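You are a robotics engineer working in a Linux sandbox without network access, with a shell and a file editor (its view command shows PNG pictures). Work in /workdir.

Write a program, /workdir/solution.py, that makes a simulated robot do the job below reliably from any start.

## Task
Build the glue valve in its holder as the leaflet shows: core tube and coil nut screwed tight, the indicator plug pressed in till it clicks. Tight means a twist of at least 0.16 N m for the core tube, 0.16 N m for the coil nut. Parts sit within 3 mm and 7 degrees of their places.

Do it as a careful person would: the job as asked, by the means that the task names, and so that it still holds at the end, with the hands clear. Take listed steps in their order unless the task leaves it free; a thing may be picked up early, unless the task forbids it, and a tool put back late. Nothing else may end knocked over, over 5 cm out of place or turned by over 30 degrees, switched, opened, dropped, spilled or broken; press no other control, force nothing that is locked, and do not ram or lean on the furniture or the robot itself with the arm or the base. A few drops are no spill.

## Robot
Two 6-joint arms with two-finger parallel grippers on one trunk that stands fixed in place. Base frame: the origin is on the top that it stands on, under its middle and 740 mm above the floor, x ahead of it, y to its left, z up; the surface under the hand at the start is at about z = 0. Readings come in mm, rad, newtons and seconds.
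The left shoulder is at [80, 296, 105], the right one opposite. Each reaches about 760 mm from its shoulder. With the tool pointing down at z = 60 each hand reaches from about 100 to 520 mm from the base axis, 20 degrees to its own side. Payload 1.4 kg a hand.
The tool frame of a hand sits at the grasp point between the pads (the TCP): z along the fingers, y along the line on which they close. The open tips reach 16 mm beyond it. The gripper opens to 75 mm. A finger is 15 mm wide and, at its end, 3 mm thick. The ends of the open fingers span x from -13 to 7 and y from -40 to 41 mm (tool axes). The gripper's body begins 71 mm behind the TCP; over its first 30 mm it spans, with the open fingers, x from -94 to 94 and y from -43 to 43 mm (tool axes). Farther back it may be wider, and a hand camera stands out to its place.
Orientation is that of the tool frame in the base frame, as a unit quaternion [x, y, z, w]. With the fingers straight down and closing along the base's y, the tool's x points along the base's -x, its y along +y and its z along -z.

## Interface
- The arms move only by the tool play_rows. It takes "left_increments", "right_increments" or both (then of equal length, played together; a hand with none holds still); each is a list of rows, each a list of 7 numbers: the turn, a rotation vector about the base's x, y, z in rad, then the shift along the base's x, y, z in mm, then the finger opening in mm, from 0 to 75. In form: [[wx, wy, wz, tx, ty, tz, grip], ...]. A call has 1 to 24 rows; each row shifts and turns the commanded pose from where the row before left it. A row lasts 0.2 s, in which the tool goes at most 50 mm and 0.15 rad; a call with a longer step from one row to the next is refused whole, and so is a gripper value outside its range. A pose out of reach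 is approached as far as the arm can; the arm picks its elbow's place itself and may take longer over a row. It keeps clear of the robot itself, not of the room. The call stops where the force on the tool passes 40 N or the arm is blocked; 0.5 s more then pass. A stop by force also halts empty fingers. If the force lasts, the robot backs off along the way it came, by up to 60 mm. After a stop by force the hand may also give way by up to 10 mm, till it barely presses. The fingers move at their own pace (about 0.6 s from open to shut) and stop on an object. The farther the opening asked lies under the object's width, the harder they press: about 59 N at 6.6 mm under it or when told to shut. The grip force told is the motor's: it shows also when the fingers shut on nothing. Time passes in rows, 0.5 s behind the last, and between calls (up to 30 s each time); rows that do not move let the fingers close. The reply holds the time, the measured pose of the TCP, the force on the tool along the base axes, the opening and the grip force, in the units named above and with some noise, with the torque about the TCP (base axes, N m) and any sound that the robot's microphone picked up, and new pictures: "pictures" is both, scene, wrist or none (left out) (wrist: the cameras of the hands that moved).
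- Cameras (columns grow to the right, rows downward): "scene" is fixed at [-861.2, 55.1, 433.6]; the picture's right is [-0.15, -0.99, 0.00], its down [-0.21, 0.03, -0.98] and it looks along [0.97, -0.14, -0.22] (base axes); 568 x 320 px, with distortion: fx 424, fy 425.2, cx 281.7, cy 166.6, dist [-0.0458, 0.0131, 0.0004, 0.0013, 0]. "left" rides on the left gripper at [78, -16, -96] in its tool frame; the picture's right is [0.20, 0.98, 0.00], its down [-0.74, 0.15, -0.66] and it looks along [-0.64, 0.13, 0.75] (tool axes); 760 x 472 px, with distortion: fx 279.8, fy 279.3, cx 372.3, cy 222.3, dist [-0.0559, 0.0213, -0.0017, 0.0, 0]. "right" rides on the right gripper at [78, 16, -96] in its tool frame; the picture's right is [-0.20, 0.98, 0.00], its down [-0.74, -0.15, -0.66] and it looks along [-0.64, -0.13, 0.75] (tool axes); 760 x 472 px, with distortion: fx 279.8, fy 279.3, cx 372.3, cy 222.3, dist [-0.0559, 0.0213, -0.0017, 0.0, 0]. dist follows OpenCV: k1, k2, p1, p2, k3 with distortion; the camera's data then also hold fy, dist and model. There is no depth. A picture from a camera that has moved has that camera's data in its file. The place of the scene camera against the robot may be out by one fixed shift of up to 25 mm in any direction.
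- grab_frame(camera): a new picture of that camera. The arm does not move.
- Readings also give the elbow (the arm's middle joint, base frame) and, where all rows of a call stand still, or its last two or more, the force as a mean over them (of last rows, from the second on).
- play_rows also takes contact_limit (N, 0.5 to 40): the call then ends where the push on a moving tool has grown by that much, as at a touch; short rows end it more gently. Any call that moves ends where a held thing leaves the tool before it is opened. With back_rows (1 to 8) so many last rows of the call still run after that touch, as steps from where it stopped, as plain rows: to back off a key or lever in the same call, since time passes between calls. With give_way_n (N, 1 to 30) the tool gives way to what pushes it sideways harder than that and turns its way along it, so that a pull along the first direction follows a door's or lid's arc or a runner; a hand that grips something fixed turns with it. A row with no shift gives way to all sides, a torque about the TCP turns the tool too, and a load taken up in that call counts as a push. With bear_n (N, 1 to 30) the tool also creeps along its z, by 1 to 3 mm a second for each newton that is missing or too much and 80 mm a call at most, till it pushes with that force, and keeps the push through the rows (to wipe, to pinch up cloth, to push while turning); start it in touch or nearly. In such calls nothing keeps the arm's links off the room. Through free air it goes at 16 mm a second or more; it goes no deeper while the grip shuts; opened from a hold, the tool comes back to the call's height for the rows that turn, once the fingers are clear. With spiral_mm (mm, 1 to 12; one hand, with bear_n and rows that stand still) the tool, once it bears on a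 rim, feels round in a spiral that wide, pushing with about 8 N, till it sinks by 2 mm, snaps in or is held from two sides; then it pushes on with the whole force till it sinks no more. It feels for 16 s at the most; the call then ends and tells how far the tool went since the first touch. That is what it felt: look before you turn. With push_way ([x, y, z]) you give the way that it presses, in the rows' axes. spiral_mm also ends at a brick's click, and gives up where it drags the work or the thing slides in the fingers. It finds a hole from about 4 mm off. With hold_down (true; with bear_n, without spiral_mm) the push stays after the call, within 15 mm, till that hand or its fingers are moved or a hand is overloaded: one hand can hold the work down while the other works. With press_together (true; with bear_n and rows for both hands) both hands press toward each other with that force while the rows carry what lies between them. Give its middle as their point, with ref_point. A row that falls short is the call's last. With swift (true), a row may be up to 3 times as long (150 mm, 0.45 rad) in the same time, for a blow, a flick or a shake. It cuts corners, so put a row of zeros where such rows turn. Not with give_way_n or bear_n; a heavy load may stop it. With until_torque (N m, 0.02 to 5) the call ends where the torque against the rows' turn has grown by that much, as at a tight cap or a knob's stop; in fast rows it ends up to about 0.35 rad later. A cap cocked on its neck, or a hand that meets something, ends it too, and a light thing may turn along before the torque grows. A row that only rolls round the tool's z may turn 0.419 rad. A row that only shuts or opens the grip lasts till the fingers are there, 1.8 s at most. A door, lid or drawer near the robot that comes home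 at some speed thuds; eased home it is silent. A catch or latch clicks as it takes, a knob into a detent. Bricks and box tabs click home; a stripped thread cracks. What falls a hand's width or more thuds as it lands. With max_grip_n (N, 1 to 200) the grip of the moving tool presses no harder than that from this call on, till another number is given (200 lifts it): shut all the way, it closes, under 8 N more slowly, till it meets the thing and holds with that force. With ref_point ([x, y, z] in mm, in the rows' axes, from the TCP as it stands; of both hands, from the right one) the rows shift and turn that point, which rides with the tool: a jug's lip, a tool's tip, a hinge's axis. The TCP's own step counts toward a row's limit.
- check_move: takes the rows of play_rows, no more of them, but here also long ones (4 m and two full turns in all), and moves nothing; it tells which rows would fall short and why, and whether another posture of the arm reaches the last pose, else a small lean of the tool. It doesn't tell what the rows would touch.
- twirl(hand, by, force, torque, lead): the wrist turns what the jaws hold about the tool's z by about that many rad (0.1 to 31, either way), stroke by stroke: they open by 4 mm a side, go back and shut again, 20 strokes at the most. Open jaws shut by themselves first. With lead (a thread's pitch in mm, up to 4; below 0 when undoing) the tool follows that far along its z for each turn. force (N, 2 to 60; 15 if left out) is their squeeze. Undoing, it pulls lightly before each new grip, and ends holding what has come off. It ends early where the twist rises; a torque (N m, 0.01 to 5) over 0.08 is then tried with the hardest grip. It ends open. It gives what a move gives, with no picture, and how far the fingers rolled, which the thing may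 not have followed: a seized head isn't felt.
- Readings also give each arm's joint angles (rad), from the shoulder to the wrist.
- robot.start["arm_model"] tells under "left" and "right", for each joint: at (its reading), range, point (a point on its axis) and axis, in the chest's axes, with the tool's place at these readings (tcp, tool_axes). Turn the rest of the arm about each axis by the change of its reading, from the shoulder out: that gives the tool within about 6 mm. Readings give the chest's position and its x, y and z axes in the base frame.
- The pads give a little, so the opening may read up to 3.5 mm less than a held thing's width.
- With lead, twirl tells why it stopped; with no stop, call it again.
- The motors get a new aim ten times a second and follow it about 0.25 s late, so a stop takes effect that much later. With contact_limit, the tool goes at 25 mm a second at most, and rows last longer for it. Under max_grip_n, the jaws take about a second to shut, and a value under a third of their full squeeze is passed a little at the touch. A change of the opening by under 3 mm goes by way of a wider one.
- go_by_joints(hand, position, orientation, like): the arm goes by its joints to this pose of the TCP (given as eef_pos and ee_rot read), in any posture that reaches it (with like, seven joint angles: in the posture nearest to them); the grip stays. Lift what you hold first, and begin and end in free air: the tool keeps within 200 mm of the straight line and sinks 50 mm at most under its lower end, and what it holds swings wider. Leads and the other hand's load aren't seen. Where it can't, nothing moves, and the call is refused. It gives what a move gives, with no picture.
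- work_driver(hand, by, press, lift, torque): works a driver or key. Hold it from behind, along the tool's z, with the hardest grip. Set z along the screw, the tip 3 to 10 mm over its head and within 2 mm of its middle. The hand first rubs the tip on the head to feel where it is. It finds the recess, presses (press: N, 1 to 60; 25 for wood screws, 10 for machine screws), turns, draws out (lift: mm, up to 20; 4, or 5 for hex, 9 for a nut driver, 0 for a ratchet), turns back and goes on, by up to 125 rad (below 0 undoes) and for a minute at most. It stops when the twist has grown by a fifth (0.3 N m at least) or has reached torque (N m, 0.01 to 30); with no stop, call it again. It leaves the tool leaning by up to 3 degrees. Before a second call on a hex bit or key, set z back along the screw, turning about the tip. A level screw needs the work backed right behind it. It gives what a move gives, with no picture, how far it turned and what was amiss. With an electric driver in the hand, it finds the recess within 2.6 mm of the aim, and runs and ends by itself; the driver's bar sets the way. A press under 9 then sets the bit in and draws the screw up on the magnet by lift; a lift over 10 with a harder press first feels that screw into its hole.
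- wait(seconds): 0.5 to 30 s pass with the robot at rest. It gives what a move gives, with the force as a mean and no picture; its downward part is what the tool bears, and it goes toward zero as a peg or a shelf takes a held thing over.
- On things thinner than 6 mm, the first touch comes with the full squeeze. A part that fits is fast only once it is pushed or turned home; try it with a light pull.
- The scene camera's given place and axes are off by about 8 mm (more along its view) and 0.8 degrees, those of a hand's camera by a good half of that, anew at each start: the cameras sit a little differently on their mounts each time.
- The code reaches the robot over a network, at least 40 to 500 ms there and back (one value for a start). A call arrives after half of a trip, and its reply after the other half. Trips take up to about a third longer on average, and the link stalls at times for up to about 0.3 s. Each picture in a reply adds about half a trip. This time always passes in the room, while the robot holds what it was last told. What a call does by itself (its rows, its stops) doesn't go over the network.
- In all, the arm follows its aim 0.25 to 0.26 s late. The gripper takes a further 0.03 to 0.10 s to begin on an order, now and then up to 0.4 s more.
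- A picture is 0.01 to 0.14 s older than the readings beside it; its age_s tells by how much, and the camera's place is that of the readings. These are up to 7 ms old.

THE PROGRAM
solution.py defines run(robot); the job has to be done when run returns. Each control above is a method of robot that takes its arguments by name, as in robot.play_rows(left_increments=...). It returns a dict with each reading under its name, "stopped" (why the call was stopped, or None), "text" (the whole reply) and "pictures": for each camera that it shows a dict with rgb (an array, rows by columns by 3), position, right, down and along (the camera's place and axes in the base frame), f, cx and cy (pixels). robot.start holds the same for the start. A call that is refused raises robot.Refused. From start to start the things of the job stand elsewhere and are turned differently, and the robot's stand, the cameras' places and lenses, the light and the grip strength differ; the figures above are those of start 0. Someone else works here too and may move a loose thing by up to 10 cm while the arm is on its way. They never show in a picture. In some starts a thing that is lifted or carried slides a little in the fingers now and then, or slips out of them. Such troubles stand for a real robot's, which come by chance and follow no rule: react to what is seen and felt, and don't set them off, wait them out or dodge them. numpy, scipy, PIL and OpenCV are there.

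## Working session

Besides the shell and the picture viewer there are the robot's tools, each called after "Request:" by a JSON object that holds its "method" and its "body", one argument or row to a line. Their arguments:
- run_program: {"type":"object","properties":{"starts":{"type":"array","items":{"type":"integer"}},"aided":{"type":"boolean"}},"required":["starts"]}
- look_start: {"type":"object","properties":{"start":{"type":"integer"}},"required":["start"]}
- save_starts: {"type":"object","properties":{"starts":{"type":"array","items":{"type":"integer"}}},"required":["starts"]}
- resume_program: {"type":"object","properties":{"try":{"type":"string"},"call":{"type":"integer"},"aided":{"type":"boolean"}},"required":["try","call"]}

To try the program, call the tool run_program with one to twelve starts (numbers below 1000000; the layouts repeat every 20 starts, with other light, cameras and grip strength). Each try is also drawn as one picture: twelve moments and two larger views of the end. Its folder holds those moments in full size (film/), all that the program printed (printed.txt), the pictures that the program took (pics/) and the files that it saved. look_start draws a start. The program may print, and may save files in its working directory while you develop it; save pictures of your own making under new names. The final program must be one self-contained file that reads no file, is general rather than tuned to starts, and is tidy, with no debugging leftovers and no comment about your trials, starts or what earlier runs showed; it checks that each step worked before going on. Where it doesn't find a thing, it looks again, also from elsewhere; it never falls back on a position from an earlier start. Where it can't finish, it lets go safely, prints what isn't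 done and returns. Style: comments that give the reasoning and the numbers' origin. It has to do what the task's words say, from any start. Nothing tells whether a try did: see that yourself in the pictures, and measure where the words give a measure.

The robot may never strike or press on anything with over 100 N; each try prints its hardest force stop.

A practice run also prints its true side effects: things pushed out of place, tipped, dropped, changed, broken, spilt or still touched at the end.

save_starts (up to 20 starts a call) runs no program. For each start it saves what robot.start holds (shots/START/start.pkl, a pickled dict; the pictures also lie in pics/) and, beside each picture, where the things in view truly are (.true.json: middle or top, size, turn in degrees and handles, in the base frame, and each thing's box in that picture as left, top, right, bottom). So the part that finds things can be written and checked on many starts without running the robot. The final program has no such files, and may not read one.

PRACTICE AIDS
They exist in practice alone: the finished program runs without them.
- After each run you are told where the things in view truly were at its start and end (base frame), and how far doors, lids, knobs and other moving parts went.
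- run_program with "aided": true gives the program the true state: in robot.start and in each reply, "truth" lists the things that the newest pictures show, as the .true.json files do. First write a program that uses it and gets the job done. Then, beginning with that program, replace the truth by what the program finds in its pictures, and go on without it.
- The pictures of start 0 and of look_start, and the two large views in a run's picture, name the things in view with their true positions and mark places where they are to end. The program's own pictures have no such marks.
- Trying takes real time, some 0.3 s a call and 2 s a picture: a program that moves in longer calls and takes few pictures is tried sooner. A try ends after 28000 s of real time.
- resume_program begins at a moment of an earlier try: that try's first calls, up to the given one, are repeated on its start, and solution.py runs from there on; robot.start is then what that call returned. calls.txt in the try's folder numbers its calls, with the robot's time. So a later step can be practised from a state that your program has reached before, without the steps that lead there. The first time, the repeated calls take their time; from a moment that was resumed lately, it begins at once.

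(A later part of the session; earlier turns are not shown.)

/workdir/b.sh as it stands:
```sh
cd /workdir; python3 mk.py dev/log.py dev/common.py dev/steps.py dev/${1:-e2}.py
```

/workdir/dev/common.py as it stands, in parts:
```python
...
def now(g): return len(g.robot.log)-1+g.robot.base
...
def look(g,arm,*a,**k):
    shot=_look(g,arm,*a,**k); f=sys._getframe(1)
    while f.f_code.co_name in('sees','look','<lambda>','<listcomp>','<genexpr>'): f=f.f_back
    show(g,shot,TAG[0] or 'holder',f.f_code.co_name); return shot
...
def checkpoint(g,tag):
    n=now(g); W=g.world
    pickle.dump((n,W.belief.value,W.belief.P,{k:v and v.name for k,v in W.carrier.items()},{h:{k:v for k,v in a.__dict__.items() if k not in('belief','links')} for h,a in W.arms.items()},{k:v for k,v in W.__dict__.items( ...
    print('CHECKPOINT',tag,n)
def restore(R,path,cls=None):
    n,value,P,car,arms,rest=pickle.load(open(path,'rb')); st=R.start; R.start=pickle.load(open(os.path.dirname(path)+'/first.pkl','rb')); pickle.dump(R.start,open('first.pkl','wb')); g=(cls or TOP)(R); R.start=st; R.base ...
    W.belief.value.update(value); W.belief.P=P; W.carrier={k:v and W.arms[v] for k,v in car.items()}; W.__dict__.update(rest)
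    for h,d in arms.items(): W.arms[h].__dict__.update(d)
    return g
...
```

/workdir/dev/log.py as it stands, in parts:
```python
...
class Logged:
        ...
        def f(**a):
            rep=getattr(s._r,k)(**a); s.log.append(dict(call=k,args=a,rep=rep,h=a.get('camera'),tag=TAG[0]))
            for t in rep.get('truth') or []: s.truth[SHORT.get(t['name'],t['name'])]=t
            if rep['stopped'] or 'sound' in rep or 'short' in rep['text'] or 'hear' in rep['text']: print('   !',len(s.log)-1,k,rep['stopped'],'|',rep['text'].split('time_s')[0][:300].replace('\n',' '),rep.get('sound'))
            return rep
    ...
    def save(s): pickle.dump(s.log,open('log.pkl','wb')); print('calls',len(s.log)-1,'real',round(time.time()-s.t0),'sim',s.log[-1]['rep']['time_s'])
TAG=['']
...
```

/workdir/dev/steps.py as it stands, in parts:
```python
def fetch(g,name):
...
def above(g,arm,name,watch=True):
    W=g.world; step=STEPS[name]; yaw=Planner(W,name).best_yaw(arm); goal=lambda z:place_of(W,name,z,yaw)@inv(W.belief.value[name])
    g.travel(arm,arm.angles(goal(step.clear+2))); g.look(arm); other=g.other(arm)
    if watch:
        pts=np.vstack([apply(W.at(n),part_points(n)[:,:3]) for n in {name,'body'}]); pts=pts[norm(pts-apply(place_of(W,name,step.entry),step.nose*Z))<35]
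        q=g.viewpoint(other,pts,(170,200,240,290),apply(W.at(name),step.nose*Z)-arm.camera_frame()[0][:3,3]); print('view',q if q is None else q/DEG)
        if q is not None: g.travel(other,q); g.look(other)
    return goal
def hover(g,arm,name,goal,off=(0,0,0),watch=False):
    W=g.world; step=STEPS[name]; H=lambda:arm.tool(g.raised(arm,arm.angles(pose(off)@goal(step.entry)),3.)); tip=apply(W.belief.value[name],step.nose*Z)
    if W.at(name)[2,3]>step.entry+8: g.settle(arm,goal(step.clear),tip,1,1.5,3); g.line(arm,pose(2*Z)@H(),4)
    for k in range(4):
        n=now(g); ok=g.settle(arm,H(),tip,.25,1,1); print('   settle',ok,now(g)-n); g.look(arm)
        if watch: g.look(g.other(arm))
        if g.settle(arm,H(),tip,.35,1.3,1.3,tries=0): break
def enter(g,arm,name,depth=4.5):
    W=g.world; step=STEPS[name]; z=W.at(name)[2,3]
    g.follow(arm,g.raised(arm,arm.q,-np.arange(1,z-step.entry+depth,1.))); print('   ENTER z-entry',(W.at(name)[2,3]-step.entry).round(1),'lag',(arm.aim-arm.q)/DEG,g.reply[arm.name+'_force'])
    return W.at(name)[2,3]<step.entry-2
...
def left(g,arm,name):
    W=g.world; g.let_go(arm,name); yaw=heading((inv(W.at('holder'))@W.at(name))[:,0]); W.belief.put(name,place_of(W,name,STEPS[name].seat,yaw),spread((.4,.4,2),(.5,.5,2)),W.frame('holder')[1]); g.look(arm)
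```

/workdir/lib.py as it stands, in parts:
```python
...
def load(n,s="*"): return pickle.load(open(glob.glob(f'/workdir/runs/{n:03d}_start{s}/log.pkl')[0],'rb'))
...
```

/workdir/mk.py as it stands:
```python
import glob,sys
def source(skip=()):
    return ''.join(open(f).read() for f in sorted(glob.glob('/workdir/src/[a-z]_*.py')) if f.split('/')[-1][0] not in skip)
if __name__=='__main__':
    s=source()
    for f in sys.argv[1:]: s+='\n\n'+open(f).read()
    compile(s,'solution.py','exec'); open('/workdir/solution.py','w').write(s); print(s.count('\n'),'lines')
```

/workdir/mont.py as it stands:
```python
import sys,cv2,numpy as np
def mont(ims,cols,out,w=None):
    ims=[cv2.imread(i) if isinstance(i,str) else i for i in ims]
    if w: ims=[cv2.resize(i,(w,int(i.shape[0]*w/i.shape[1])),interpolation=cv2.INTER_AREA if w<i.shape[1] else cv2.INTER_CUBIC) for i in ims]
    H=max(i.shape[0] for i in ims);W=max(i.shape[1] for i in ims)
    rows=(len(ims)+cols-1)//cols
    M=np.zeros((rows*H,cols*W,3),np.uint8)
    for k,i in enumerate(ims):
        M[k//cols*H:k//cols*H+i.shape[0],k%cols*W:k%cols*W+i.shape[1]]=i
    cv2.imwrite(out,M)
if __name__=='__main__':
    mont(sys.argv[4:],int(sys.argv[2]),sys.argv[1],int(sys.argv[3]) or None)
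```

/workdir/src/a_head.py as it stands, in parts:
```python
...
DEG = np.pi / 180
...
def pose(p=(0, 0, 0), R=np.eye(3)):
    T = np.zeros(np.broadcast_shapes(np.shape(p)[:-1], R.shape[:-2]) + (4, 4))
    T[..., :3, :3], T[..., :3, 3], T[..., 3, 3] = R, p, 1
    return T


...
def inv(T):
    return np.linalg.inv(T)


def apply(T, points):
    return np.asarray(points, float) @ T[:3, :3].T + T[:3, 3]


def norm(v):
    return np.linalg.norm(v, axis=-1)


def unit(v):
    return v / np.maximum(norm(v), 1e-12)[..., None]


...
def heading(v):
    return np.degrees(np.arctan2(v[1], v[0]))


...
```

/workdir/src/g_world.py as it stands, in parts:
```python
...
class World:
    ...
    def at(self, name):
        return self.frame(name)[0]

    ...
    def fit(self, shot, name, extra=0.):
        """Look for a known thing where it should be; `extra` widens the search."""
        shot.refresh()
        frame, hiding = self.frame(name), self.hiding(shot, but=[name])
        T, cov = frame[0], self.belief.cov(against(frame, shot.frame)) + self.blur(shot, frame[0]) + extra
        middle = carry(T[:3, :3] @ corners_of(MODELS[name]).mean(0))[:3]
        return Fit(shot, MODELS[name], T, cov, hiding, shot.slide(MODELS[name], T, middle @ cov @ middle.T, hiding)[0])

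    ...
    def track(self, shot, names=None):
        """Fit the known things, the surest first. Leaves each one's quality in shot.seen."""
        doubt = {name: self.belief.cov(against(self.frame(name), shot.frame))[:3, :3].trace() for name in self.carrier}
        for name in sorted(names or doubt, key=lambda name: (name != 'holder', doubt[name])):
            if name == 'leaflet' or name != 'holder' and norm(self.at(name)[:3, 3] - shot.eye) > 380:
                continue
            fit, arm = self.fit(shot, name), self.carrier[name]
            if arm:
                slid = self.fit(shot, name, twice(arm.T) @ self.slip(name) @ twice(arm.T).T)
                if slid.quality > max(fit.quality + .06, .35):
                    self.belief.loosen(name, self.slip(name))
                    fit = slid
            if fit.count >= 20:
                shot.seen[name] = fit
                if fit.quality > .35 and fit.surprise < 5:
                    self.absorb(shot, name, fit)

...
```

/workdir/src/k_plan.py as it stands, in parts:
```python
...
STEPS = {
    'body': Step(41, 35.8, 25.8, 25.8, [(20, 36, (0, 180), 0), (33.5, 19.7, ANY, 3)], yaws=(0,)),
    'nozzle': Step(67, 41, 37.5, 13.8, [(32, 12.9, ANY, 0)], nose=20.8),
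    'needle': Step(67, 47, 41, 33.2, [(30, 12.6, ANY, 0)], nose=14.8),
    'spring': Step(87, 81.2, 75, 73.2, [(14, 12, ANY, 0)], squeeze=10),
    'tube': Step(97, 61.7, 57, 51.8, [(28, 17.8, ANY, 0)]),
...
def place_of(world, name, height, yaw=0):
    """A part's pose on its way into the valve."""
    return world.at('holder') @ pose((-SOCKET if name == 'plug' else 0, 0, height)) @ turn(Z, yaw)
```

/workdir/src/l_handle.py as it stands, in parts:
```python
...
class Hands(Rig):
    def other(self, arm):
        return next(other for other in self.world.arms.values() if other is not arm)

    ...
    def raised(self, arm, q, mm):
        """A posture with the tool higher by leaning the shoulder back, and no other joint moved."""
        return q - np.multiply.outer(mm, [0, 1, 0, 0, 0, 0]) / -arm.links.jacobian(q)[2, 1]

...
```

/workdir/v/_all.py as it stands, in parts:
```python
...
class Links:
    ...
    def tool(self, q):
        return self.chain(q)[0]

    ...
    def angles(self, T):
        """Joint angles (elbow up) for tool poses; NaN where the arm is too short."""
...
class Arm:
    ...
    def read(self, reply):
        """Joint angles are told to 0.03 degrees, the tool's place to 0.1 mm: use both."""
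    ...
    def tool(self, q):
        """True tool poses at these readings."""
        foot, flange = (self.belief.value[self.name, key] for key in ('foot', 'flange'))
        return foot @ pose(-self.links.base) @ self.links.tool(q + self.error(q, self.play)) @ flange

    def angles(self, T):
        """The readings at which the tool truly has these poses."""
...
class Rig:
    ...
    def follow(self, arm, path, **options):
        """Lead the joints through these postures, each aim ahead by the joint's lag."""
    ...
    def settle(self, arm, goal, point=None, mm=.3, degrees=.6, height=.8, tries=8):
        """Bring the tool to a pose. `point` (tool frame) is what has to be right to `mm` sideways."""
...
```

Request:
{"method": "resume_program", "body": {
  "try": "012_start1",
  "call": 85,
  "aided": true
}}

```text
start 1: the program ran to its end; ended at 276 s after 59 calls; force stops 0; side effects: gv needle is still touched; picture: runs/013_start1/film.png
truly, at the start (base frame, mm): valve body middle [300.0, -29.0, 18.0], turned -7.0 degrees; brass nozzle middle [322.0, -193.0, 17.0], turned -150.0 degrees; armature needle middle [388.0, 204.0, 6.0], turned -157.0 degrees; return spring middle [444.0, -7.0, 33.0], turned -88.0 degrees; round coil middle [396.0, -423.0, 18.0], turned -64.0 degrees; core tube middle [267.0, 41.0, 33.0], turned 31.0 degrees; coil nut middle [270.0, -185.0, 8.0], turned -136.0 degrees; indicator plug middle [446.0, -51.0, 39.0], turned -88.0 degrees; leaflet middle [613.0, -111.0, 133.0], turned -93.0 degrees; shim carton middle [680.0, 250.0, 26.0], turned -90.0 degrees; valve parts block middle [443.0, 15.0, 15.0], turned -88.0 degrees
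truly, at the end (base frame, mm): valve body middle [375.0, -177.0, 44.0], turned -90.0 degrees; armature needle middle [375.0, -170.0, 70.0], turned 97.0 degrees; return spring middle [444.0, -7.0, 33.0], turned -88.0 degrees; core tube middle [267.0, 41.0, 33.0], turned 31.0 degrees; coil nut middle [270.0, -185.0, 8.0], turned -136.0 degrees; indicator plug middle [446.0, -51.0, 39.0], turned -88.0 degrees; valve parts block middle [443.0, 15.0, 15.0], turned -88.0 degrees; leaflet middle [613.0, -111.0, 133.0], turned -93.0 degrees; grease tub middle [680.0, -500.0, 37.0], turned -90.0 degrees
 [388.0, 204.0, 6.0] foot 0.0 tilt 90 yaw -157.0
102 l take needle hol=0.50/1.0 nee=0.63/0.6 | xy [-365.78   13.83] z 6.0 tilt 88.6 sd [0.82 1.29 0.7 ] | true [388.0, 204.0, 7.0] foot 0.0 tilt 90 yaw -157.0
104 l take needle hol=0.54/0.7 nee=0.53/0.2 | xy [-366.44   13.29] z 33.3 tilt 88.3 sd [0.77 1.17 0.66] | true [387.0, 204.0, 33.0] foot 26.0 tilt 90 yaw -157.0
   took True opening 11.3
107 l above needle hol=0.63/2.1 nee=0.56/0.4 bod=0.59/1.8 | xy [ 7.55 -5.91] z 68.0 tilt 1.1 sd [0.48 0.28 1.08] | true [369.0, -178.0, 90.0] foot 66.0 tilt 1 yaw 97.0
view [-14.4   13.5  106.12  64.41 -53.23 -45.09]
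109 r above needle hol=0.55/1.4 bod=0.48/0.7 nee=0.40/1.8 | xy [ 7.86 -5.28] z 66.4 tilt 1.2 sd [0.33 0.33 0.36] | true [370.0, -178.0, 90.0] foot 66.0 tilt 1 yaw 97.0
CHECKPOINT above 109
   settle False 8
127 l hover needle hol=0.77/3.0 nee=0.49/0.2 bod=0.35/0.2 | xy [-0.28  2.29] z 50.5 tilt 0.6 sd [0.3  0.24 0.56] | true [377.0, -170.0, 74.0] foot 50.0 tilt 1 yaw 98.0
128 r hover needle hol=0.54/1.2 bod=0.49/0.6 nee=0.47/0.4 | xy [-0.34  2.85] z 49.4 tilt 1.8 sd [0.54 0.28 0.39] | true [377.0, -170.0, 74.0] foot 50.0 tilt 1 yaw 98.0
   settle True 6
135 l hover needle hol=0.75/1.5 nee=0.48/0.6 bod=0.40/0.3 | xy [-0.29  0.18] z 50.4 tilt 0.6 sd [0.39 0.23 0.5 ] | true [375.0, -170.0, 75.0] foot 51.0 tilt 2 yaw 97.0
136 r hover needle hol=0.54/1.1 bod=0.49/0.6 nee=0.41/0.2 | xy [-0.28  0.21] z 50.4 tilt 0.6 sd [0.34 0.26 0.33] | true [375.0, -170.0, 75.0] foot 51.0 tilt 2 yaw 97.0
   settle True 1
138 l hover needle hol=0.74/1.8 nee=0.50/0.4 bod=0.42/0.9 | xy [ 0.47 -0.31] z 49.5 tilt 0.9 sd [0.28 0.21 0.36] | true [375.0, -170.0, 74.0] foot 49.0 tilt 2 yaw 97.0
139 r hover needle hol=0.55/1.1 bod=0.49/0.6 nee=0.52/0.5 | xy [ 0.49 -0.29] z 49.4 tilt 0.8 sd [0.28 0.24 0.29] | true [375.0, -171.0, 74.0] foot 49.0 tilt 2 yaw 97.0
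   settle True 1
141 l hover needle hol=0.75/1.2 nee=0.53/0.4 bod=0.56/1.7 | xy [0.45 0.01] z 50.3 tilt 0.7 sd [0.25 0.2  0.32] | true [375.0, -170.0, 75.0] foot 50.0 tilt 2 yaw 97.0
142 r hover needle hol=0.53/1.0 bod=0.46/0.6 nee=0.49/0.2 | xy [ 0.44 -0.  ] z 50.2 tilt 0.7 sd [0.25 0.23 0.27] | true [375.0, -170.0, 74.0] foot 50.0 tilt 2 yaw 97.0
CHECKPOINT hover 142
   ENTER z-entry -0.9 lag [0.05 1.13 0.05 0.01 0.03 0.  ] [-0.7, 2.8, 1.2]
144 l run needle hol=0.76/1.0 nee=0.54/0.9 bod=0.63/1.5 | xy [ 0.34 -1.42] z 46.8 tilt 4.9 sd [0.63 0.2  1.71] | true [375.0, -170.0, 70.0] foot 46.0 tilt 2 yaw 97.0
calls 59 real 81 sim 275.2
```

```bash
cd /workdir; python3 mont.py v/a.png 5 0 runs/013_start1/o/{009*,0100,0102,0107,0109,0127,0128,0141,0142,0144}.png 2>&1 | tail -1 || true; ls runs/013_start1/o; head -c 900 runs/013_start1/printed.txt
```

```text
AttributeError: 'NoneType' object has no attribute 'shape'
0089.png
0093.png
0097.png
0102.png
0104.png
0107.png
0109.png
0127.png
0128.png
0135.png
0136.png
0138.png
0139.png
0141.png
0142.png
0144.png
plan needle 12.0 left lean -60.0 None
89 l take needle hol=0.56/1.1 nee=0.42/3.3 | xy [-365.47   13.64] z 6.0 tilt 90.1 sd [0.71 0.6  0.34] | true [388.0, 204.0, 6.0] foot 0.0 tilt 90 yaw -157.0
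93 l take needle hol=0.53/1.3 nee=0.53/2.8 | xy [-365.63   13.77] z 6.0 tilt 90.1 sd [0.66 0.55 0.34] | true [388.0, 204.0, 6.0] foot 0.0 tilt 90 yaw -157.0
97 l take needle hol=0.49/0.7 nee=0.53/0.8 | xy [-365.73   13.84] z 6.0 tilt 90.0 sd [0.63 0.53 0.33] | true [388.0, 204.0, 6.0] foot 0.0 tilt 90 yaw -157.0
102 l take needle hol=0.50/1.0 nee=0.63/0.6 | xy [-365.78   13.83] z 6.0 tilt 88.6 sd [0.82 1.29 0.7 ] | true [388.0, 204.0, 7.0] foot 0.0 tilt 90 yaw -157.0
104 l take needle hol=0.54/0.7 nee=0.53/0.2 | xy [-366.44   13.29] z 33.3 tilt 88.3 sd [0.77 1.17 0.66] | true [387.0, 204.0, 33.0] foot 26.0 tilt 90 yaw -157.0
   took True opening 11.3
107 l above needle hol=0.63/2.1 nee=0.56/0.4 b
```

```bash
cd /workdir; cat > m.sh <<'E'
# m.sh RUNDIR n1 n2 ... (or a-b) -> v/a.png
cd /workdir; python3 - "$@" <<'P'
import sys,glob,os
from mont import mont
d=glob.glob('runs/'+sys.argv[1]+'*')[0]; have=sorted(int(f[:-4]) for f in os.listdir(d+'/o')); N=[]
for a in sys.argv[2:]:
    lo,hi=(a.split('-')*2)[:2]; N+=[n for n in have if int(lo)<=n<=int(hi)]
N=N or have; mont([f'{d}/o/{n:04d}.png' for n in N[:15]],min(5,len(N)),'v/a.png',360); print(N)
P
E
chmod +x m.sh; ./m.sh 013 89 97 102 107 109 127 128 141 142 144
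```

```text
[89, 97, 102, 107, 109, 127, 128, 141, 142, 144]
```

View /workdir/v/a.png

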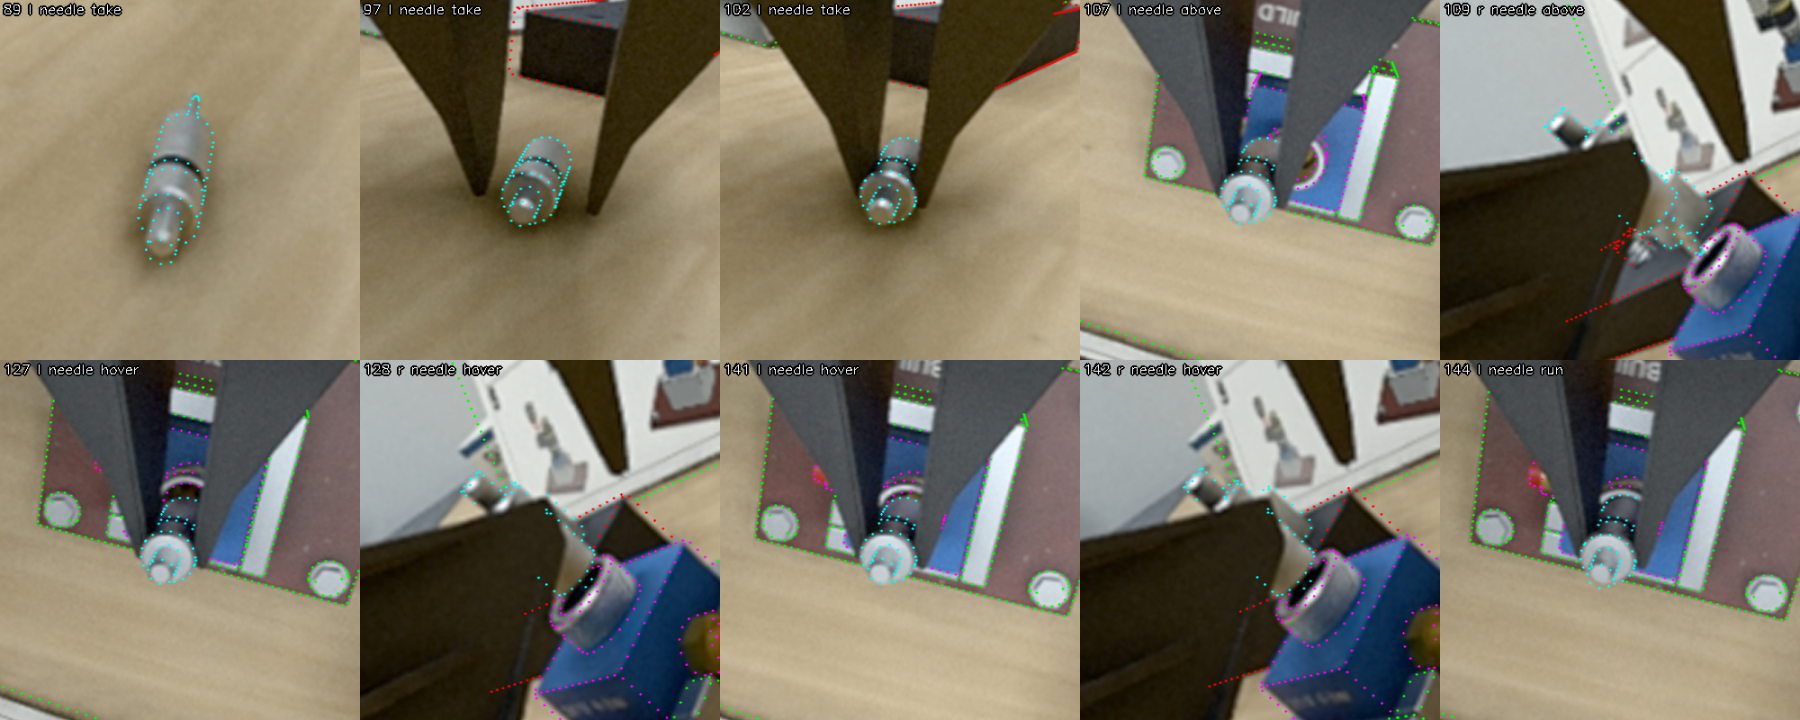

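```bash
cd /workdir; python3 - <<'E'
s=open('/workdir/src/g_world.py').read()
s=s.replace("if slid.quality > max(fit.quality + .06, .35):","if slid.quality > max(1.3 * fit.quality, .35):")
open('/workdir/src/g_world.py','w').write(s)
E
cat > dev/e2.py <<'E'
def probe(g,arm,name,n=5):
    W=g.world; q=arm.q.copy(); o=[]; tip=lambda:(inv(W.at('holder'))@W.at(name)@pose(STEPS[name].nose*Z))[:3,3]; print('   from',tip())
    for d in np.arange(1,n+1)*3.:
        g.follow(arm,g.raised(arm,q,-np.array([d-1.5,d]))); print('     ',d,tip(),'lag',(arm.aim-arm.q)/DEG,g.reply[arm.name+'_force'])
        if W.at(name)[2,3]<STEPS[name].entry-4: break
    g.follow(arm,[(arm.q+q)/2,q])
def run(robot):
    R=Logged(robot)
    try:
        g=restore(R,'/workdir/runs/013_start1/ck_hover.pkl'); W=g.world; name=TAG[0]='needle'; arm=W.arms['left']
        yaw=heading((inv(W.at('holder'))@W.at(name))[:,0]); goal=lambda z:place_of(W,name,z,yaw)@inv(W.belief.value[name])
        probe(g,arm,name)
        for off in [(1,0,0),(-1,0,0),(0,1,0),(0,-1,0),(2,0,0),(0,-2,0)]:
            H=arm.tool(g.raised(arm,arm.angles(pose(off)@goal(47)),3.)); tip=apply(W.belief.value[name],14.8*Z); n=now(g)
            print('OFF',off,g.settle(arm,H,tip,.3,1.3,1.3,tries=12),now(g)-n); probe(g,arm,name); g.look(arm)
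    except Exception: traceback.print_exc()
    R.save()
E
./b.sh
```

```text
1445 lines
```

Request:
{"method": "resume_program", "body": {
  "try": "013_start1",
  "call": 142,
  "aided": true
}}

```text
start 1: the program ran to its end; ended at 398 s after 86 calls; force stops 0; side effects: gv needle is still touched; picture: runs/014_start1/film.png
truly, at the start (base frame, mm): valve body middle [300.0, -29.0, 18.0], turned -7.0 degrees; brass nozzle middle [322.0, -193.0, 17.0], turned -150.0 degrees; armature needle middle [388.0, 204.0, 6.0], turned -157.0 degrees; return spring middle [444.0, -7.0, 33.0], turned -88.0 degrees; round coil middle [396.0, -423.0, 18.0], turned -64.0 degrees; core tube middle [267.0, 41.0, 33.0], turned 31.0 degrees; coil nut middle [270.0, -185.0, 8.0], turned -136.0 degrees; indicator plug middle [446.0, -51.0, 39.0], turned -88.0 degrees; leaflet middle [613.0, -111.0, 133.0], turned -93.0 degrees; shim carton middle [680.0, 250.0, 26.0], turned -90.0 degrees; valve parts block middle [443.0, 15.0, 15.0], turned -88.0 degrees
truly, at the end (base frame, mm): valve body middle [375.0, -177.0, 44.0], turned -90.0 degrees; armature needle middle [375.0, -171.0, 65.0], turned 97.0 degrees; return spring middle [444.0, -7.0, 33.0], turned -88.0 degrees; round coil middle [396.0, -423.0, 18.0], turned -64.0 degrees; core tube middle [267.0, 41.0, 33.0], turned 31.0 degrees; coil nut middle [270.0, -185.0, 8.0], turned -136.0 degrees; indicator plug middle [446.0, -51.0, 39.0], turned -88.0 degrees; valve parts block middle [443.0, 15.0, 15.0], turned -88.0 degrees; leaflet middle [613.0, -111.0, 133.0], turned -93.0 degrees; grease tub middle [680.0, -500.0, 37.0], turned -90.0 degrees
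.04  1.2  -0.02 -0.   -0.02 -0.  ] [0.8, 2.3, 0.1]
      6.0 [-0.81 -0.16 61.39] lag [ 0.02  1.13 -0.    0.01 -0.02 -0.12] [-0.2, 3.6, 0.3]
      9.0 [-0.86 -0.02 60.94] lag [ 0.    1.38  0.03  0.03  0.05 -0.76] [-0.8, 3.0, 1.0]
      12.0 [-0.63 -0.09 60.49] lag [ 0.04  1.66  0.02  0.15  0.03 -0.01] [-0.6, 1.1, 1.5]
      15.0 [-0.81  0.02 59.31] lag [-0.    1.86  0.02  0.84  0.05 -0.12] [-1.6, 3.3, 0.7]
184 l run needle hol=0.75/1.4 nee=0.49/0.2 bod=0.66/1.6 | xy [-0.89 -0.32] z 41.0 tilt 1.5 sd [0.24 0.19 0.4 ] | true [375.0, -169.0, 65.0] foot 41.0 tilt 2 yaw 97.0
OFF (0, -1, 0) True 5
   from [ 1.06  0.09 64.1 ]
      3.0 [ 1.02 -0.02 63.24] lag [ 0.04  1.13 -0.01 -0.01  0.    0.  ] [-0.6, 2.0, 0.7]
      6.0 [ 0.88  0.08 62.88] lag [-0.02  1.44 -0.02 -0.01 -0.01  0.  ] [-0.8, 2.3, 1.2]
      9.0 [ 0.58 -0.1  58.78] lag [ 0.02  1.33 -0.03 -0.   -0.02 -0.  ] [-0.4, 0.4, -0.3]
      12.0 [ 0.2  -0.07 56.22] lag [-0.02  1.39 -0.04 -0.02 -0.01  0.01] [0.3, 0.7, 0.6]
195 l run needle hol=0.78/1.3 nee=0.49/0.2 bod=0.60/1.1 | xy [-0.13  0.05] z 42.6 tilt 1.2 sd [0.24 0.19 0.41] | true [375.0, -170.0, 67.0] foot 42.0 tilt 1 yaw 97.0
OFF (2, 0, 0) False 12
   from [ 0.14  1.8  64.56]
      3.0 [ 0.14  1.76 63.97] lag [ 0.02  1.14  0.01 -0.    0.    0.  ] [-0.1, 1.0, -0.1]
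      6.0 [-0.14  1.71 61.24] lag [ 0.01  1.18 -0.01 -0.01  0.01  0.  ] [-0.8, 3.5, 0.4]
      9.0 [-0.14  1.66 61.06] lag [ 0.03  1.5  -0.01 -0.01 -0.    0.  ] [-0.3, 2.0, 1.9]
      12.0 [-0.67  1.78 60.29] lag [ 0.08  1.58 -0.   -0.01  0.48  0.01] [-0.6, 4.6, 2.3]
      15.0 [-0.7   1.76 60.02] lag [ 0.08  1.89 -0.01 -0.01  1.27  0.01] [-1.0, 3.7, 2.8]
214 l run needle hol=0.73/0.8 nee=0.52/0.2 bod=0.56/1.1 | xy [-0.03  1.38] z 46.5 tilt 1.7 sd [0.25 0.19 0.42] | true [376.0, -170.0, 70.0] foot 46.0 tilt 1 yaw 98.0
OFF (0, -2, 0) True 7
   from [ 2.   -0.11 65.1 ]
      3.0 [ 1.9  -0.16 63.02] lag [ 0.01  1.02 -0.02  0.06 -0.02 -0.  ] [-0.5, 3.6, 0.4]
      6.0 [ 1.87 -0.13 62.93] lag [-0.01  1.34 -0.02  0.06 -0.02 -0.  ] [-0.1, 1.3, 0.7]
      9.0 [ 1.73 -0.02 61.36] lag [-0.07  1.49 -0.    0.06 -0.01 -0.  ] [0.0, 0.5, 1.9]
      12.0 [ 1.41  0.01 60.49] lag [-0.05  1.69 -0.    0.    0.11 -0.  ] [-0.9, 4.3, 2.5]
      15.0 [ 0.86 -0.31 54.53] lag [-0.    1.43 -0.05 -0.02  0.79  0.01] [-0.9, 1.4, 2.6]
228 l run needle hol=0.76/1.6 nee=0.53/0.1 bod=0.60/0.7 | xy [0.44 0.4 ] z 40.8 tilt 1.3 sd [0.23 0.18 0.41] | true [375.0, -170.0, 65.0] foot 41.0 tilt 1 yaw 97.0
calls 86 real 93 sim 397.9
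```

```bash
cd /workdir; head -c 2600 runs/014_start1/printed.txt
```

```text
   from [ 0.44 -0.   64.91]
      3.0 [ 0.52  0.   64.79] lag [0.01 1.17 0.03 0.   0.02 0.  ] [-0.9, 0.4, 1.0]
      6.0 [ 0.31  0.1  63.62] lag [-0.04  1.34  0.01 -0.01  0.03 -0.11] [0.2, 0.9, 0.7]
      9.0 [-0.17 -0.2  57.4 ] lag [ 0.02  1.    0.01  0.    0.   -0.52] [-0.7, 4.0, 1.2]
OFF (1, 0, 0) True 6
   from [ 0.09  1.27 65.24]
      3.0 [ 0.18  1.32 65.01] lag [-0.    1.15  0.03  0.01  0.01 -0.  ] [-0.8, 0.8, -0.2]
      6.0 [-0.01  1.41 61.85] lag [-0.02  1.1   0.06  0.03  0.01 -0.01] [-0.4, 2.6, 0.4]
      9.0 [-0.05  1.26 61.08] lag [ 0.03  1.35  0.05  0.01  0.02 -0.  ] [-1.4, 3.5, 1.2]
      12.0 [-0.09  1.31 61.  ] lag [ 0.01  1.67  0.05  0.02  0.02 -0.  ] [-1.4, 1.8, 2.4]
      15.0 [-0.31  1.56 60.56] lag [ 0.02  1.87  0.06  0.08  0.3  -0.01] [-0.8, 3.6, 1.4]
159 l run needle hol=0.74/1.0 nee=0.47/0.2 bod=0.57/1.0 | xy [-0.24  0.55] z 45.1 tilt 0.6 sd [0.25 0.2  0.39] | true [376.0, -170.0, 69.0] foot 45.0 tilt 1 yaw 97.0
OFF (-1, 0, 0) True 9
   from [ 0.11 -0.91 65.16]
      3.0 [ 0.11 -1.02 64.81] lag [ 0.03  1.19 -0.02  0.   -0.02 -0.  ] [-1.4, 0.3, 0.6]
      6.0 [-0.19 -1.13 63.94] lag [ 0.04  1.46 -0.11  0.02 -0.03 -0.01] [0.0, 0.7, -0.2]
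      9.0 [-0.14 -1.12 60.42] lag [ 0.06  1.31 -0.85  0.01 -0.   -0.  ] [-0.2, 5.5, 0.1]
      12.0 [-0.14 -1.17 60.15] lag [ 0.07  1.62 -0.    0.01 -0.01 -0.  ] [-0.1, 1.5, 1.5]
      15.0 [-0.56 -0.9  54.82] lag [-0.05  1.35  0.01  0.12 -0.   -0.06] [0.4, 1.4, 1.5]
175 l run needle hol=0.76/1.0 nee=0.48/0.2 bod=0.63/1.8 | xy [-0.78 -0.7 ] z 41.0 tilt 1.8 sd [0.24 0.19 0.4 ] | true [375.0, -169.0, 65.0] foot 41.0 tilt 2 yaw 97.0
OFF (0, 1, 0) True 2
   from [-0.59 -0.02 65.39]
      3.0 [-0.6  -0.16 64.93] lag [ 0.04  1.2  -0.02 -0.   -0.02 -0.  ] [0.8, 2.3, 0.1]
      6.0 [-0.81 -0.16 61.39] lag [ 0.02  1.13 -0.    0.01 -0.02 -0.12] [-0.2, 3.6, 0.3]
      9.0 [-0.86 -0.02 60.94] lag [ 0.    1.38  0.03  0.03  0.05 -0.76] [-0.8, 3.0, 1.0]
      12.0 [-0.63 -0.09 60.49] lag [ 0.04  1.66  0.02  0.15  0.03 -0.01] [-0.6, 1.1, 1.5]
      15.0 [-0.81  0.02 59.31] lag [-0.    1.86  0.02  0.84  0.05 -0.12] [-1.6, 3.3, 0.7]
184 l run needle hol=0.75/1.4 nee=0.49/0.2 bod=0.66/1.6 | xy [-0.89 -0.32] z 41.0 tilt 1.5 sd [0.24 0.19 0.4 ] | true [375.0, -169.0, 65.0] foot 41.0 tilt 2 yaw 97.0
OFF (0, -1, 0) True 5
   from [ 1.06  0.09 64.1 ]
      3.0 [ 1.02 -0.02 63.24] lag [ 0.04  1.13 -0.01 -0.01  0.    0.  ] [-0.6, 2.0, 0.7]
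      6.0 [ 0.88  0.08 62.88] lag [-0.02  1.44 -0.02 -0.01 -0.01  0.  ] [-0.8, 2.3, 1.2]
      9.0 [ 0.58 -0.1  58.78] lag [ 0.02  1.33 -0.03 -0.   -0.02 -0.  ] [-0.4, 0.4, -0.3]
      12
```

```bash
cd /workdir
sed -i "s/'nozzle': Step(67, 41, 37.5/'nozzle': Step(67, 40.3, 37/; s/'needle': Step(67, 47, 41/'needle': Step(67, 46.3, 40/" src/k_plan.py
python3 - <<'E'
s=open('/workdir/dev/steps.py').read()
s=s.replace("def enter(g,arm,name,depth=4.5)","def enter(g,arm,name,depth=9)")
s+='''def regoal(g,name):
    W=g.world; TAG[0]=name; yaw=heading((inv(W.at('holder'))@W.at(name))[:,0]); return W.carrier[name],lambda z:place_of(W,name,z,yaw)@inv(W.belief.value[name])
'''
open('/workdir/dev/steps.py','w').write(s)
E
cat > dev/e2.py <<'E'
def run(robot):
    R=Logged(robot)
    try:
        g=restore(R,'/workdir/runs/013_start1/ck_hover.pkl'); W=g.world; name='needle'; arm,goal=regoal(g,name)
        assert enter(g,arm,name); g.look(arm); left(g,arm,name); g.look(g.other(arm)); checkpoint(g,name)
        name='spring'; arm=fetch(g,name); goal=above(g,arm,name); hover(g,arm,name,goal,watch=True); checkpoint(g,'hover')
        assert enter(g,arm,name); g.look(arm); g.look(g.other(arm)); left(g,arm,name); g.look(g.other(arm)); checkpoint(g,name)
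        name='tube'; arm=fetch(g,name); goal=above(g,arm,name); checkpoint(g,'tubeabove')
    except Exception: traceback.print_exc()
    R.save()
E
./b.sh
```

```text
1440 lines
```

Request:
{"method": "resume_program", "body": {
  "try": "013_start1",
  "call": 142,
  "aided": true
}}

```text
start 1: the program ran to its end; ended at 479 s after 117 calls; force stops 0; side effects: gv tube is still touched; picture: runs/015_start1/film.png
truly, at the start (base frame, mm): valve body middle [300.0, -29.0, 18.0], turned -7.0 degrees; brass nozzle middle [322.0, -193.0, 17.0], turned -150.0 degrees; armature needle middle [388.0, 204.0, 6.0], turned -157.0 degrees; return spring middle [444.0, -7.0, 33.0], turned -88.0 degrees; round coil middle [396.0, -423.0, 18.0], turned -64.0 degrees; core tube middle [267.0, 41.0, 33.0], turned 31.0 degrees; coil nut middle [270.0, -185.0, 8.0], turned -136.0 degrees; indicator plug middle [446.0, -51.0, 39.0], turned -88.0 degrees; leaflet middle [613.0, -111.0, 133.0], turned -93.0 degrees; shim carton middle [680.0, 250.0, 26.0], turned -90.0 degrees; valve parts block middle [443.0, 15.0, 15.0], turned -88.0 degrees
truly, at the end (base frame, mm): valve body middle [375.0, -177.0, 44.0], turned -90.0 degrees; armature needle middle [375.0, -171.0, 62.0], turned 92.0 degrees; return spring middle [399.0, -124.0, 14.0], turned 33.0 degrees; round coil middle [396.0, -423.0, 18.0], turned -64.0 degrees; core tube middle [372.0, -172.0, 125.0], turned -5.0 degrees; coil nut middle [270.0, -185.0, 8.0], turned -136.0 degrees; indicator plug middle [446.0, -51.0, 39.0], turned -88.0 degrees; valve parts block middle [444.0, 14.0, 15.0], turned -88.0 degrees; leaflet middle [613.0, -111.0, 133.0], turned -93.0 degrees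; shim carton middle [680.0, 250.0, 26.0], turned -90.0 degrees
ing hol=0.67/1.3 spr=0.65/0.4 bod=0.51/1.8 | xy [-1.64  0.85] z 84.2 tilt 2.1 sd [0.19 0.31 0.45] | true [375.0, -168.0, 93.0] foot 84.0 tilt 2 yaw -122.0
213 l hover spring  | xy [-1.66  0.87] z 84.2 tilt 2.1 sd [0.21 0.33 0.46] | true [375.0, -168.0, 93.0] foot 84.0 tilt 2 yaw -122.0
   settle False 8
222 r hover spring hol=0.69/1.6 spr=0.66/0.3 bod=0.52/1.9 | xy [-1.58  1.15] z 83.9 tilt 2.6 sd [0.19 0.3  0.45] | true [375.0, -168.0, 93.0] foot 83.0 tilt 3 yaw -122.0
223 l hover spring  | xy [-1.58  1.15] z 83.9 tilt 2.6 sd [0.21 0.32 0.46] | true [375.0, -168.0, 93.0] foot 83.0 tilt 3 yaw -122.0
CHECKPOINT hover 223
   ENTER z-entry -3.2 lag [-0.29  1.9   0.03  0.71 -0.01  0.01] [-1.0, 0.3, 3.3]
225 r run spring hol=0.78/2.5 spr=0.65/0.3 bod=0.59/1.3 | xy [-5.32  2.58] z 78.1 tilt 2.4 sd [0.17 0.29 0.43] | true [377.0, -164.0, 87.0] foot 78.0 tilt 3 yaw -122.0
226 l run spring  | xy [-5.21  2.64] z 78.1 tilt 2.5 sd [0.21 0.32 0.45] | true [377.0, -164.0, 87.0] foot 78.0 tilt 3 yaw -122.0
230 r left spring hol=0.81/2.9 bod=0.61/0.8 spr=0.34/0.4 | xy [0. 0.] z 73.3 tilt 0.1 sd [0.4 0.4 2. ] | true [399.0, -124.0, 14.0] foot 6.0 tilt 90 yaw 33.0
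231 l run spring  | xy [0. 0.] z 73.3 tilt 0.1 sd [0.4 0.4 2. ] | true [399.0, -124.0, 14.0] foot 6.0 tilt 90 yaw 33.0
CHECKPOINT spring 231
plan tube 3.1 right lean 8.0 None
234 r take tube tub=0.45/0.7 | xy [-210.99 -108.08] z 0.5 tilt 0.4 sd [0.23 0.2  0.22] | true [267.0, 41.0, 33.0] foot 0.0 tilt 0 yaw 31.0
237 r take tube tub=0.45/1.3 | xy [-210.99 -108.12] z 0.5 tilt 0.4 sd [0.22 0.19 0.21] | true [267.0, 41.0, 33.0] foot 0.0 tilt 0 yaw 31.0
247 r take tube tub=0.45/1.2 | xy [-210.96 -108.15] z 0.5 tilt 0.4 sd [0.22 0.19 0.21] | true [267.0, 41.0, 33.0] foot 0.0 tilt 0 yaw 31.0
253 r take tube tub=0.40/1.1 | xy [-210.69 -108.47] z 0.5 tilt 0.3 sd [0.41 0.4  0.32] | true [267.0, 41.0, 33.0] foot 0.0 tilt 0 yaw 31.0
255 r take tube tub=0.40/0.3 | xy [-208.15 -110.66] z 22.9 tilt 1.5 sd [0.44 0.4  0.41] | true [266.0, 39.0, 55.0] foot 22.0 tilt 1 yaw 31.0
   took True opening 17.4
257 r above tube hol=0.69/1.4 tub=0.40/0.2 bod=0.55/1.0 | xy [ 2.5  -4.32] z 93.0 tilt 1.2 sd [0.28 0.2  0.41] | true [372.0, -172.0, 126.0] foot 93.0 tilt 1 yaw -5.0
view [-29.89  33.48  85.78  26.06  53.15 -22.56]
259 l above tube hol=0.61/3.4 tub=0.44/0.8 bod=0.49/1.0 | xy [ 1.8  -2.56] z 91.8 tilt 0.6 sd [0.4  0.32 0.36] | true [372.0, -172.0, 125.0] foot 93.0 tilt 1 yaw -5.0
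CHECKPOINT tubeabove 259
calls 117 real 176 sim 478.3
```

```bash
cd /workdir; head -c 3000 runs/015_start1/printed.txt
```

```text
   ENTER z-entry -5.3 lag [ 0.03  1.16  0.02  0.01 -0.   -0.12] [0.4, 2.1, 1.4]
144 l run needle hol=0.77/1.0 nee=0.50/0.3 bod=0.63/1.0 | xy [-0.29 -0.16] z 40.8 tilt 1.6 sd [0.23 0.19 0.33] | true [375.0, -170.0, 65.0] foot 41.0 tilt 2 yaw 97.0
148 l left needle hol=0.76/1.3 bod=0.56/0.8 nee=0.30/2.1 | xy [-0.  0.] z 33.3 tilt 0.1 sd [0.42 0.42 2.  ] | true [375.0, -171.0, 62.0] foot 38.0 tilt 3 yaw 97.0
149 r run needle hol=0.54/1.1 bod=0.49/0.6 nee=0.33/2.5 | xy [ 0. -0.] z 33.3 tilt 0.1 sd [0.42 0.42 2.  ] | true [375.0, -171.0, 62.0] foot 38.0 tilt 3 yaw 97.0
CHECKPOINT needle 149
plan spring 6.1 right lean -15.0 None
155 r take spring hol=0.66/1.8 spr=0.78/1.1 | xy [-163.62   69.2 ] z 23.7 tilt 0.0 sd [0.24 0.21 0.19] | true [444.0, -7.0, 33.0] foot 24.0 tilt 0 yaw -88.0
159 r take spring hol=0.59/1.8 spr=0.60/0.4 | xy [-163.68   69.25] z 23.7 tilt 0.0 sd [0.22 0.19 0.18] | true [444.0, -7.0, 33.0] foot 24.0 tilt 0 yaw -88.0
169 r take spring hol=0.50/0.7 spr=0.51/0.8 | xy [-163.68   69.29] z 23.6 tilt 0.0 sd [0.21 0.19 0.18] | true [444.0, -7.0, 33.0] foot 24.0 tilt 0 yaw -88.0
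179 r take spring hol=0.49/1.5 spr=0.65/1.4 | xy [-163.92   69.83] z 23.6 tilt 0.2 sd [0.33 0.32 0.33] | true [445.0, -7.0, 33.0] foot 24.0 tilt 1 yaw -88.0
181 r take spring hol=0.63/1.8 spr=0.63/0.8 | xy [-164.78   70.9 ] z 54.2 tilt 0.5 sd [0.31 0.33 0.48] | true [446.0, -6.0, 63.0] foot 54.0 tilt 1 yaw -88.0
   took True opening 11.1
183 r above spring hol=0.68/1.7 spr=0.61/0.8 bod=0.58/1.3 | xy [-3.96  3.42] z 85.4 tilt 0.4 sd [0.21 0.33 0.47] | true [378.0, -166.0, 94.0] foot 85.0 tilt 1 yaw -122.0
view None
   settle False 8
192 r hover spring hol=0.65/2.4 spr=0.65/0.5 bod=0.55/1.9 | xy [-2.11  1.24] z 83.7 tilt 2.6 sd [0.21 0.32 0.47] | true [376.0, -168.0, 93.0] foot 83.0 tilt 3 yaw -122.0
193 l hover spring  | xy [-2.11  1.24] z 83.7 tilt 2.6 sd [0.22 0.34 0.48] | true [376.0, -168.0, 93.0] foot 83.0 tilt 3 yaw -122.0
   settle False 8
202 r hover spring hol=0.66/1.7 spr=0.65/0.4 bod=0.51/1.9 | xy [-1.94 -0.04] z 83.5 tilt 1.9 sd [0.2  0.32 0.46] | true [374.0, -168.0, 92.0] foot 83.0 tilt 2 yaw -122.0
203 l hover spring  | xy [-1.96 -0.02] z 83.5 tilt 1.9 sd [0.22 0.34 0.47] | true [374.0, -168.0, 92.0] foot 83.0 tilt 2 yaw -122.0
   settle False 8
212 r hover spring hol=0.67/1.3 spr=0.65/0.4 bod=0.51/1.8 | xy [-1.64  0.85] z 84.2 tilt 2.1 sd [0.19 0.31 0.45] | true [375.0, -168.0, 93.0] foot 84.0 tilt 2 yaw -122.0
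213 l hover spring  | xy [-1.66  0.87] z 84.2 tilt 2.1 sd [0.21 0.33 0.46] | true [375.0, -168.0, 93.0] foot 84.0 tilt 2 yaw -122.0
   settle False 8
222 r hover spring hol=0.69/1.6 spr=0.66/0.3 bod=0.52/1.9 | xy [-1.58  1.15] z 83.9 tilt 2.6 sd [0.19 0.3  0.45] | true [375.0, -168.0, 93.0] foot 83.0 tilt 3 yaw -122.0
223 l hover spring  | xy [-1.58  1.15] z 83.9 tilt 2.6 sd [0.21 0.32 0.46] | true [375.0, -168.0, 93.0] foot 83.0 tilt 3 yaw -122.0
CHECKPOINT hover 223
   ENTER z-entry -3.2 lag [-0.29  1.9   0.03  0.71 -0.01  0.01] [-1.0, 0.3, 3
```

```bash
cd /workdir; ./m.sh 015 144 148 149 169 179 183 222 225 230 257 259 247 253 255; ls runs/004_start1/pics runs/005_start1/pics | head -80 | tr '\n' ' '; ls pics
```

```text
[144, 148, 149, 169, 179, 183, 222, 225, 230, 257, 259, 247, 253, 255]
runs/004_start1/pics: 000_left.json 000_left.png 000_right.json 000_right.png 000_scene.json 000_scene.png 001_right.json 001_right.png 002_right.json 002_right.png 003_right.json 003_right.png 005_right.json 005_right.png 006_right.json 006_right.png 008_right.json 008_right.png 009_right.json 009_right.png 011_right.json 011_right.png 012_right.json 012_right.png 014_right.json 014_right.png 015_right.json 015_right.png 017_right.json 017_right.png 018_right.json 018_right.png 020_right.json 020_right.png 022_right.json 022_right.png 023_right.json 023_right.png 025_right.json 025_right.png 026_right.json 026_right.png 029_left.json 029_left.png 031_left.json 031_left.png 032_left.json 032_left.png 034_left.json 034_left.png 035_left.json 035_left.png 037_left.json 037_left.png  runs/005_start1/pics: 000_left.json 000_left.png 000_right.json 000_right.png 000_scene.json 000_scene.png 001_right.json 001_right.png 002_right.json 002_right.png 003_right.json 003_right.png 005_right.json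 005_right.png 006_right.json 006_right.png 007_right.json 007_right.png 009_right.json 009_right.png 010_right.json 010_right.png 012_right.json 
```

View /workdir/v/a.png

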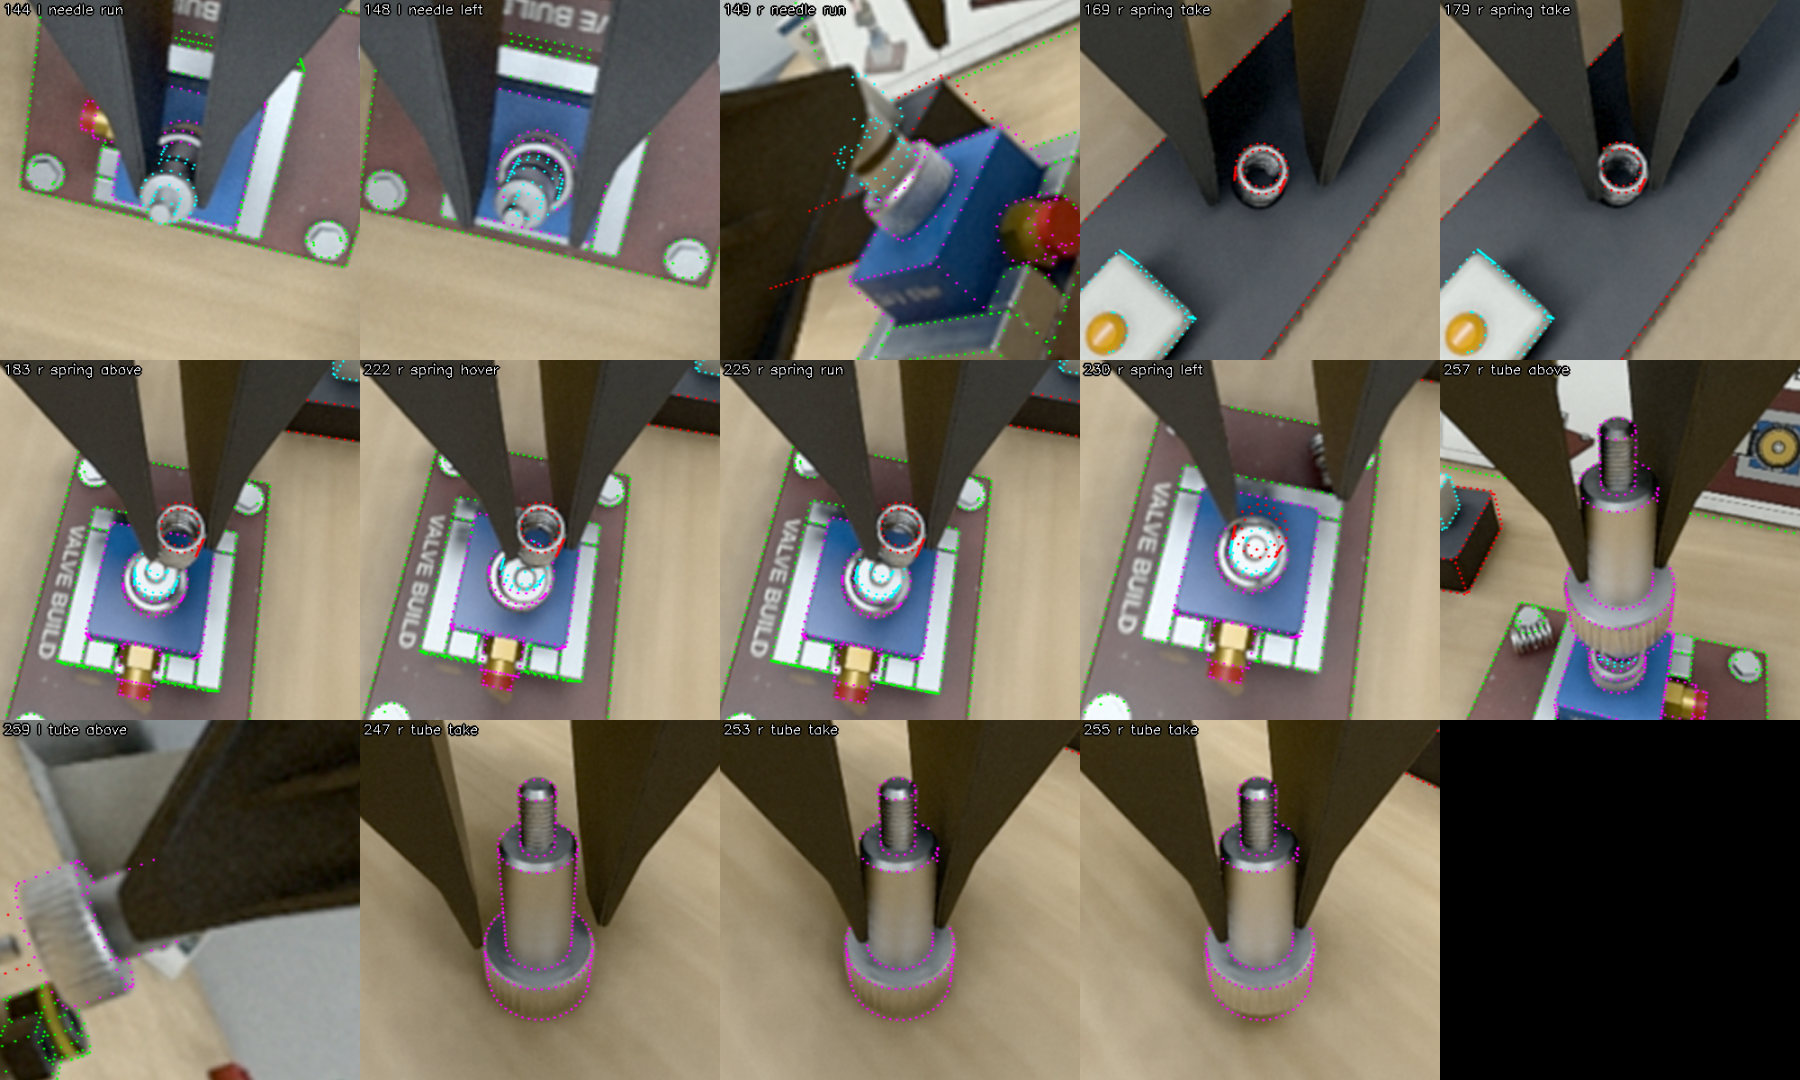

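```bash
cd /workdir; python3 - <<'E'
from lib import *
ims=[]
for n in (3,4,5):
  for i,e in enumerate(load(n)):
    for k,p in e['rep'].get('pictures',{}).items():
        if k=='scene': continue
        v=np.array([590,-111,133])-p['position']; c=unit(v)@p['along']
        if c>.8: ims.append((norm(v),n,i,k,c,p['rgb']))
ims.sort(key=lambda x:x[0]); print([(round(x[0]),*x[1:4],round(x[4],2)) for x in ims[:8]])
mont([cv2.rotate(x[5][:,:,::-1].copy(),cv2.ROTATE_180) for x in ims[:4]],2,'v/a.png',950)
E
```

```text
Traceback (most recent call last):
  File "<stdin>", line 5, in <module>
KeyError: 'rep'
```

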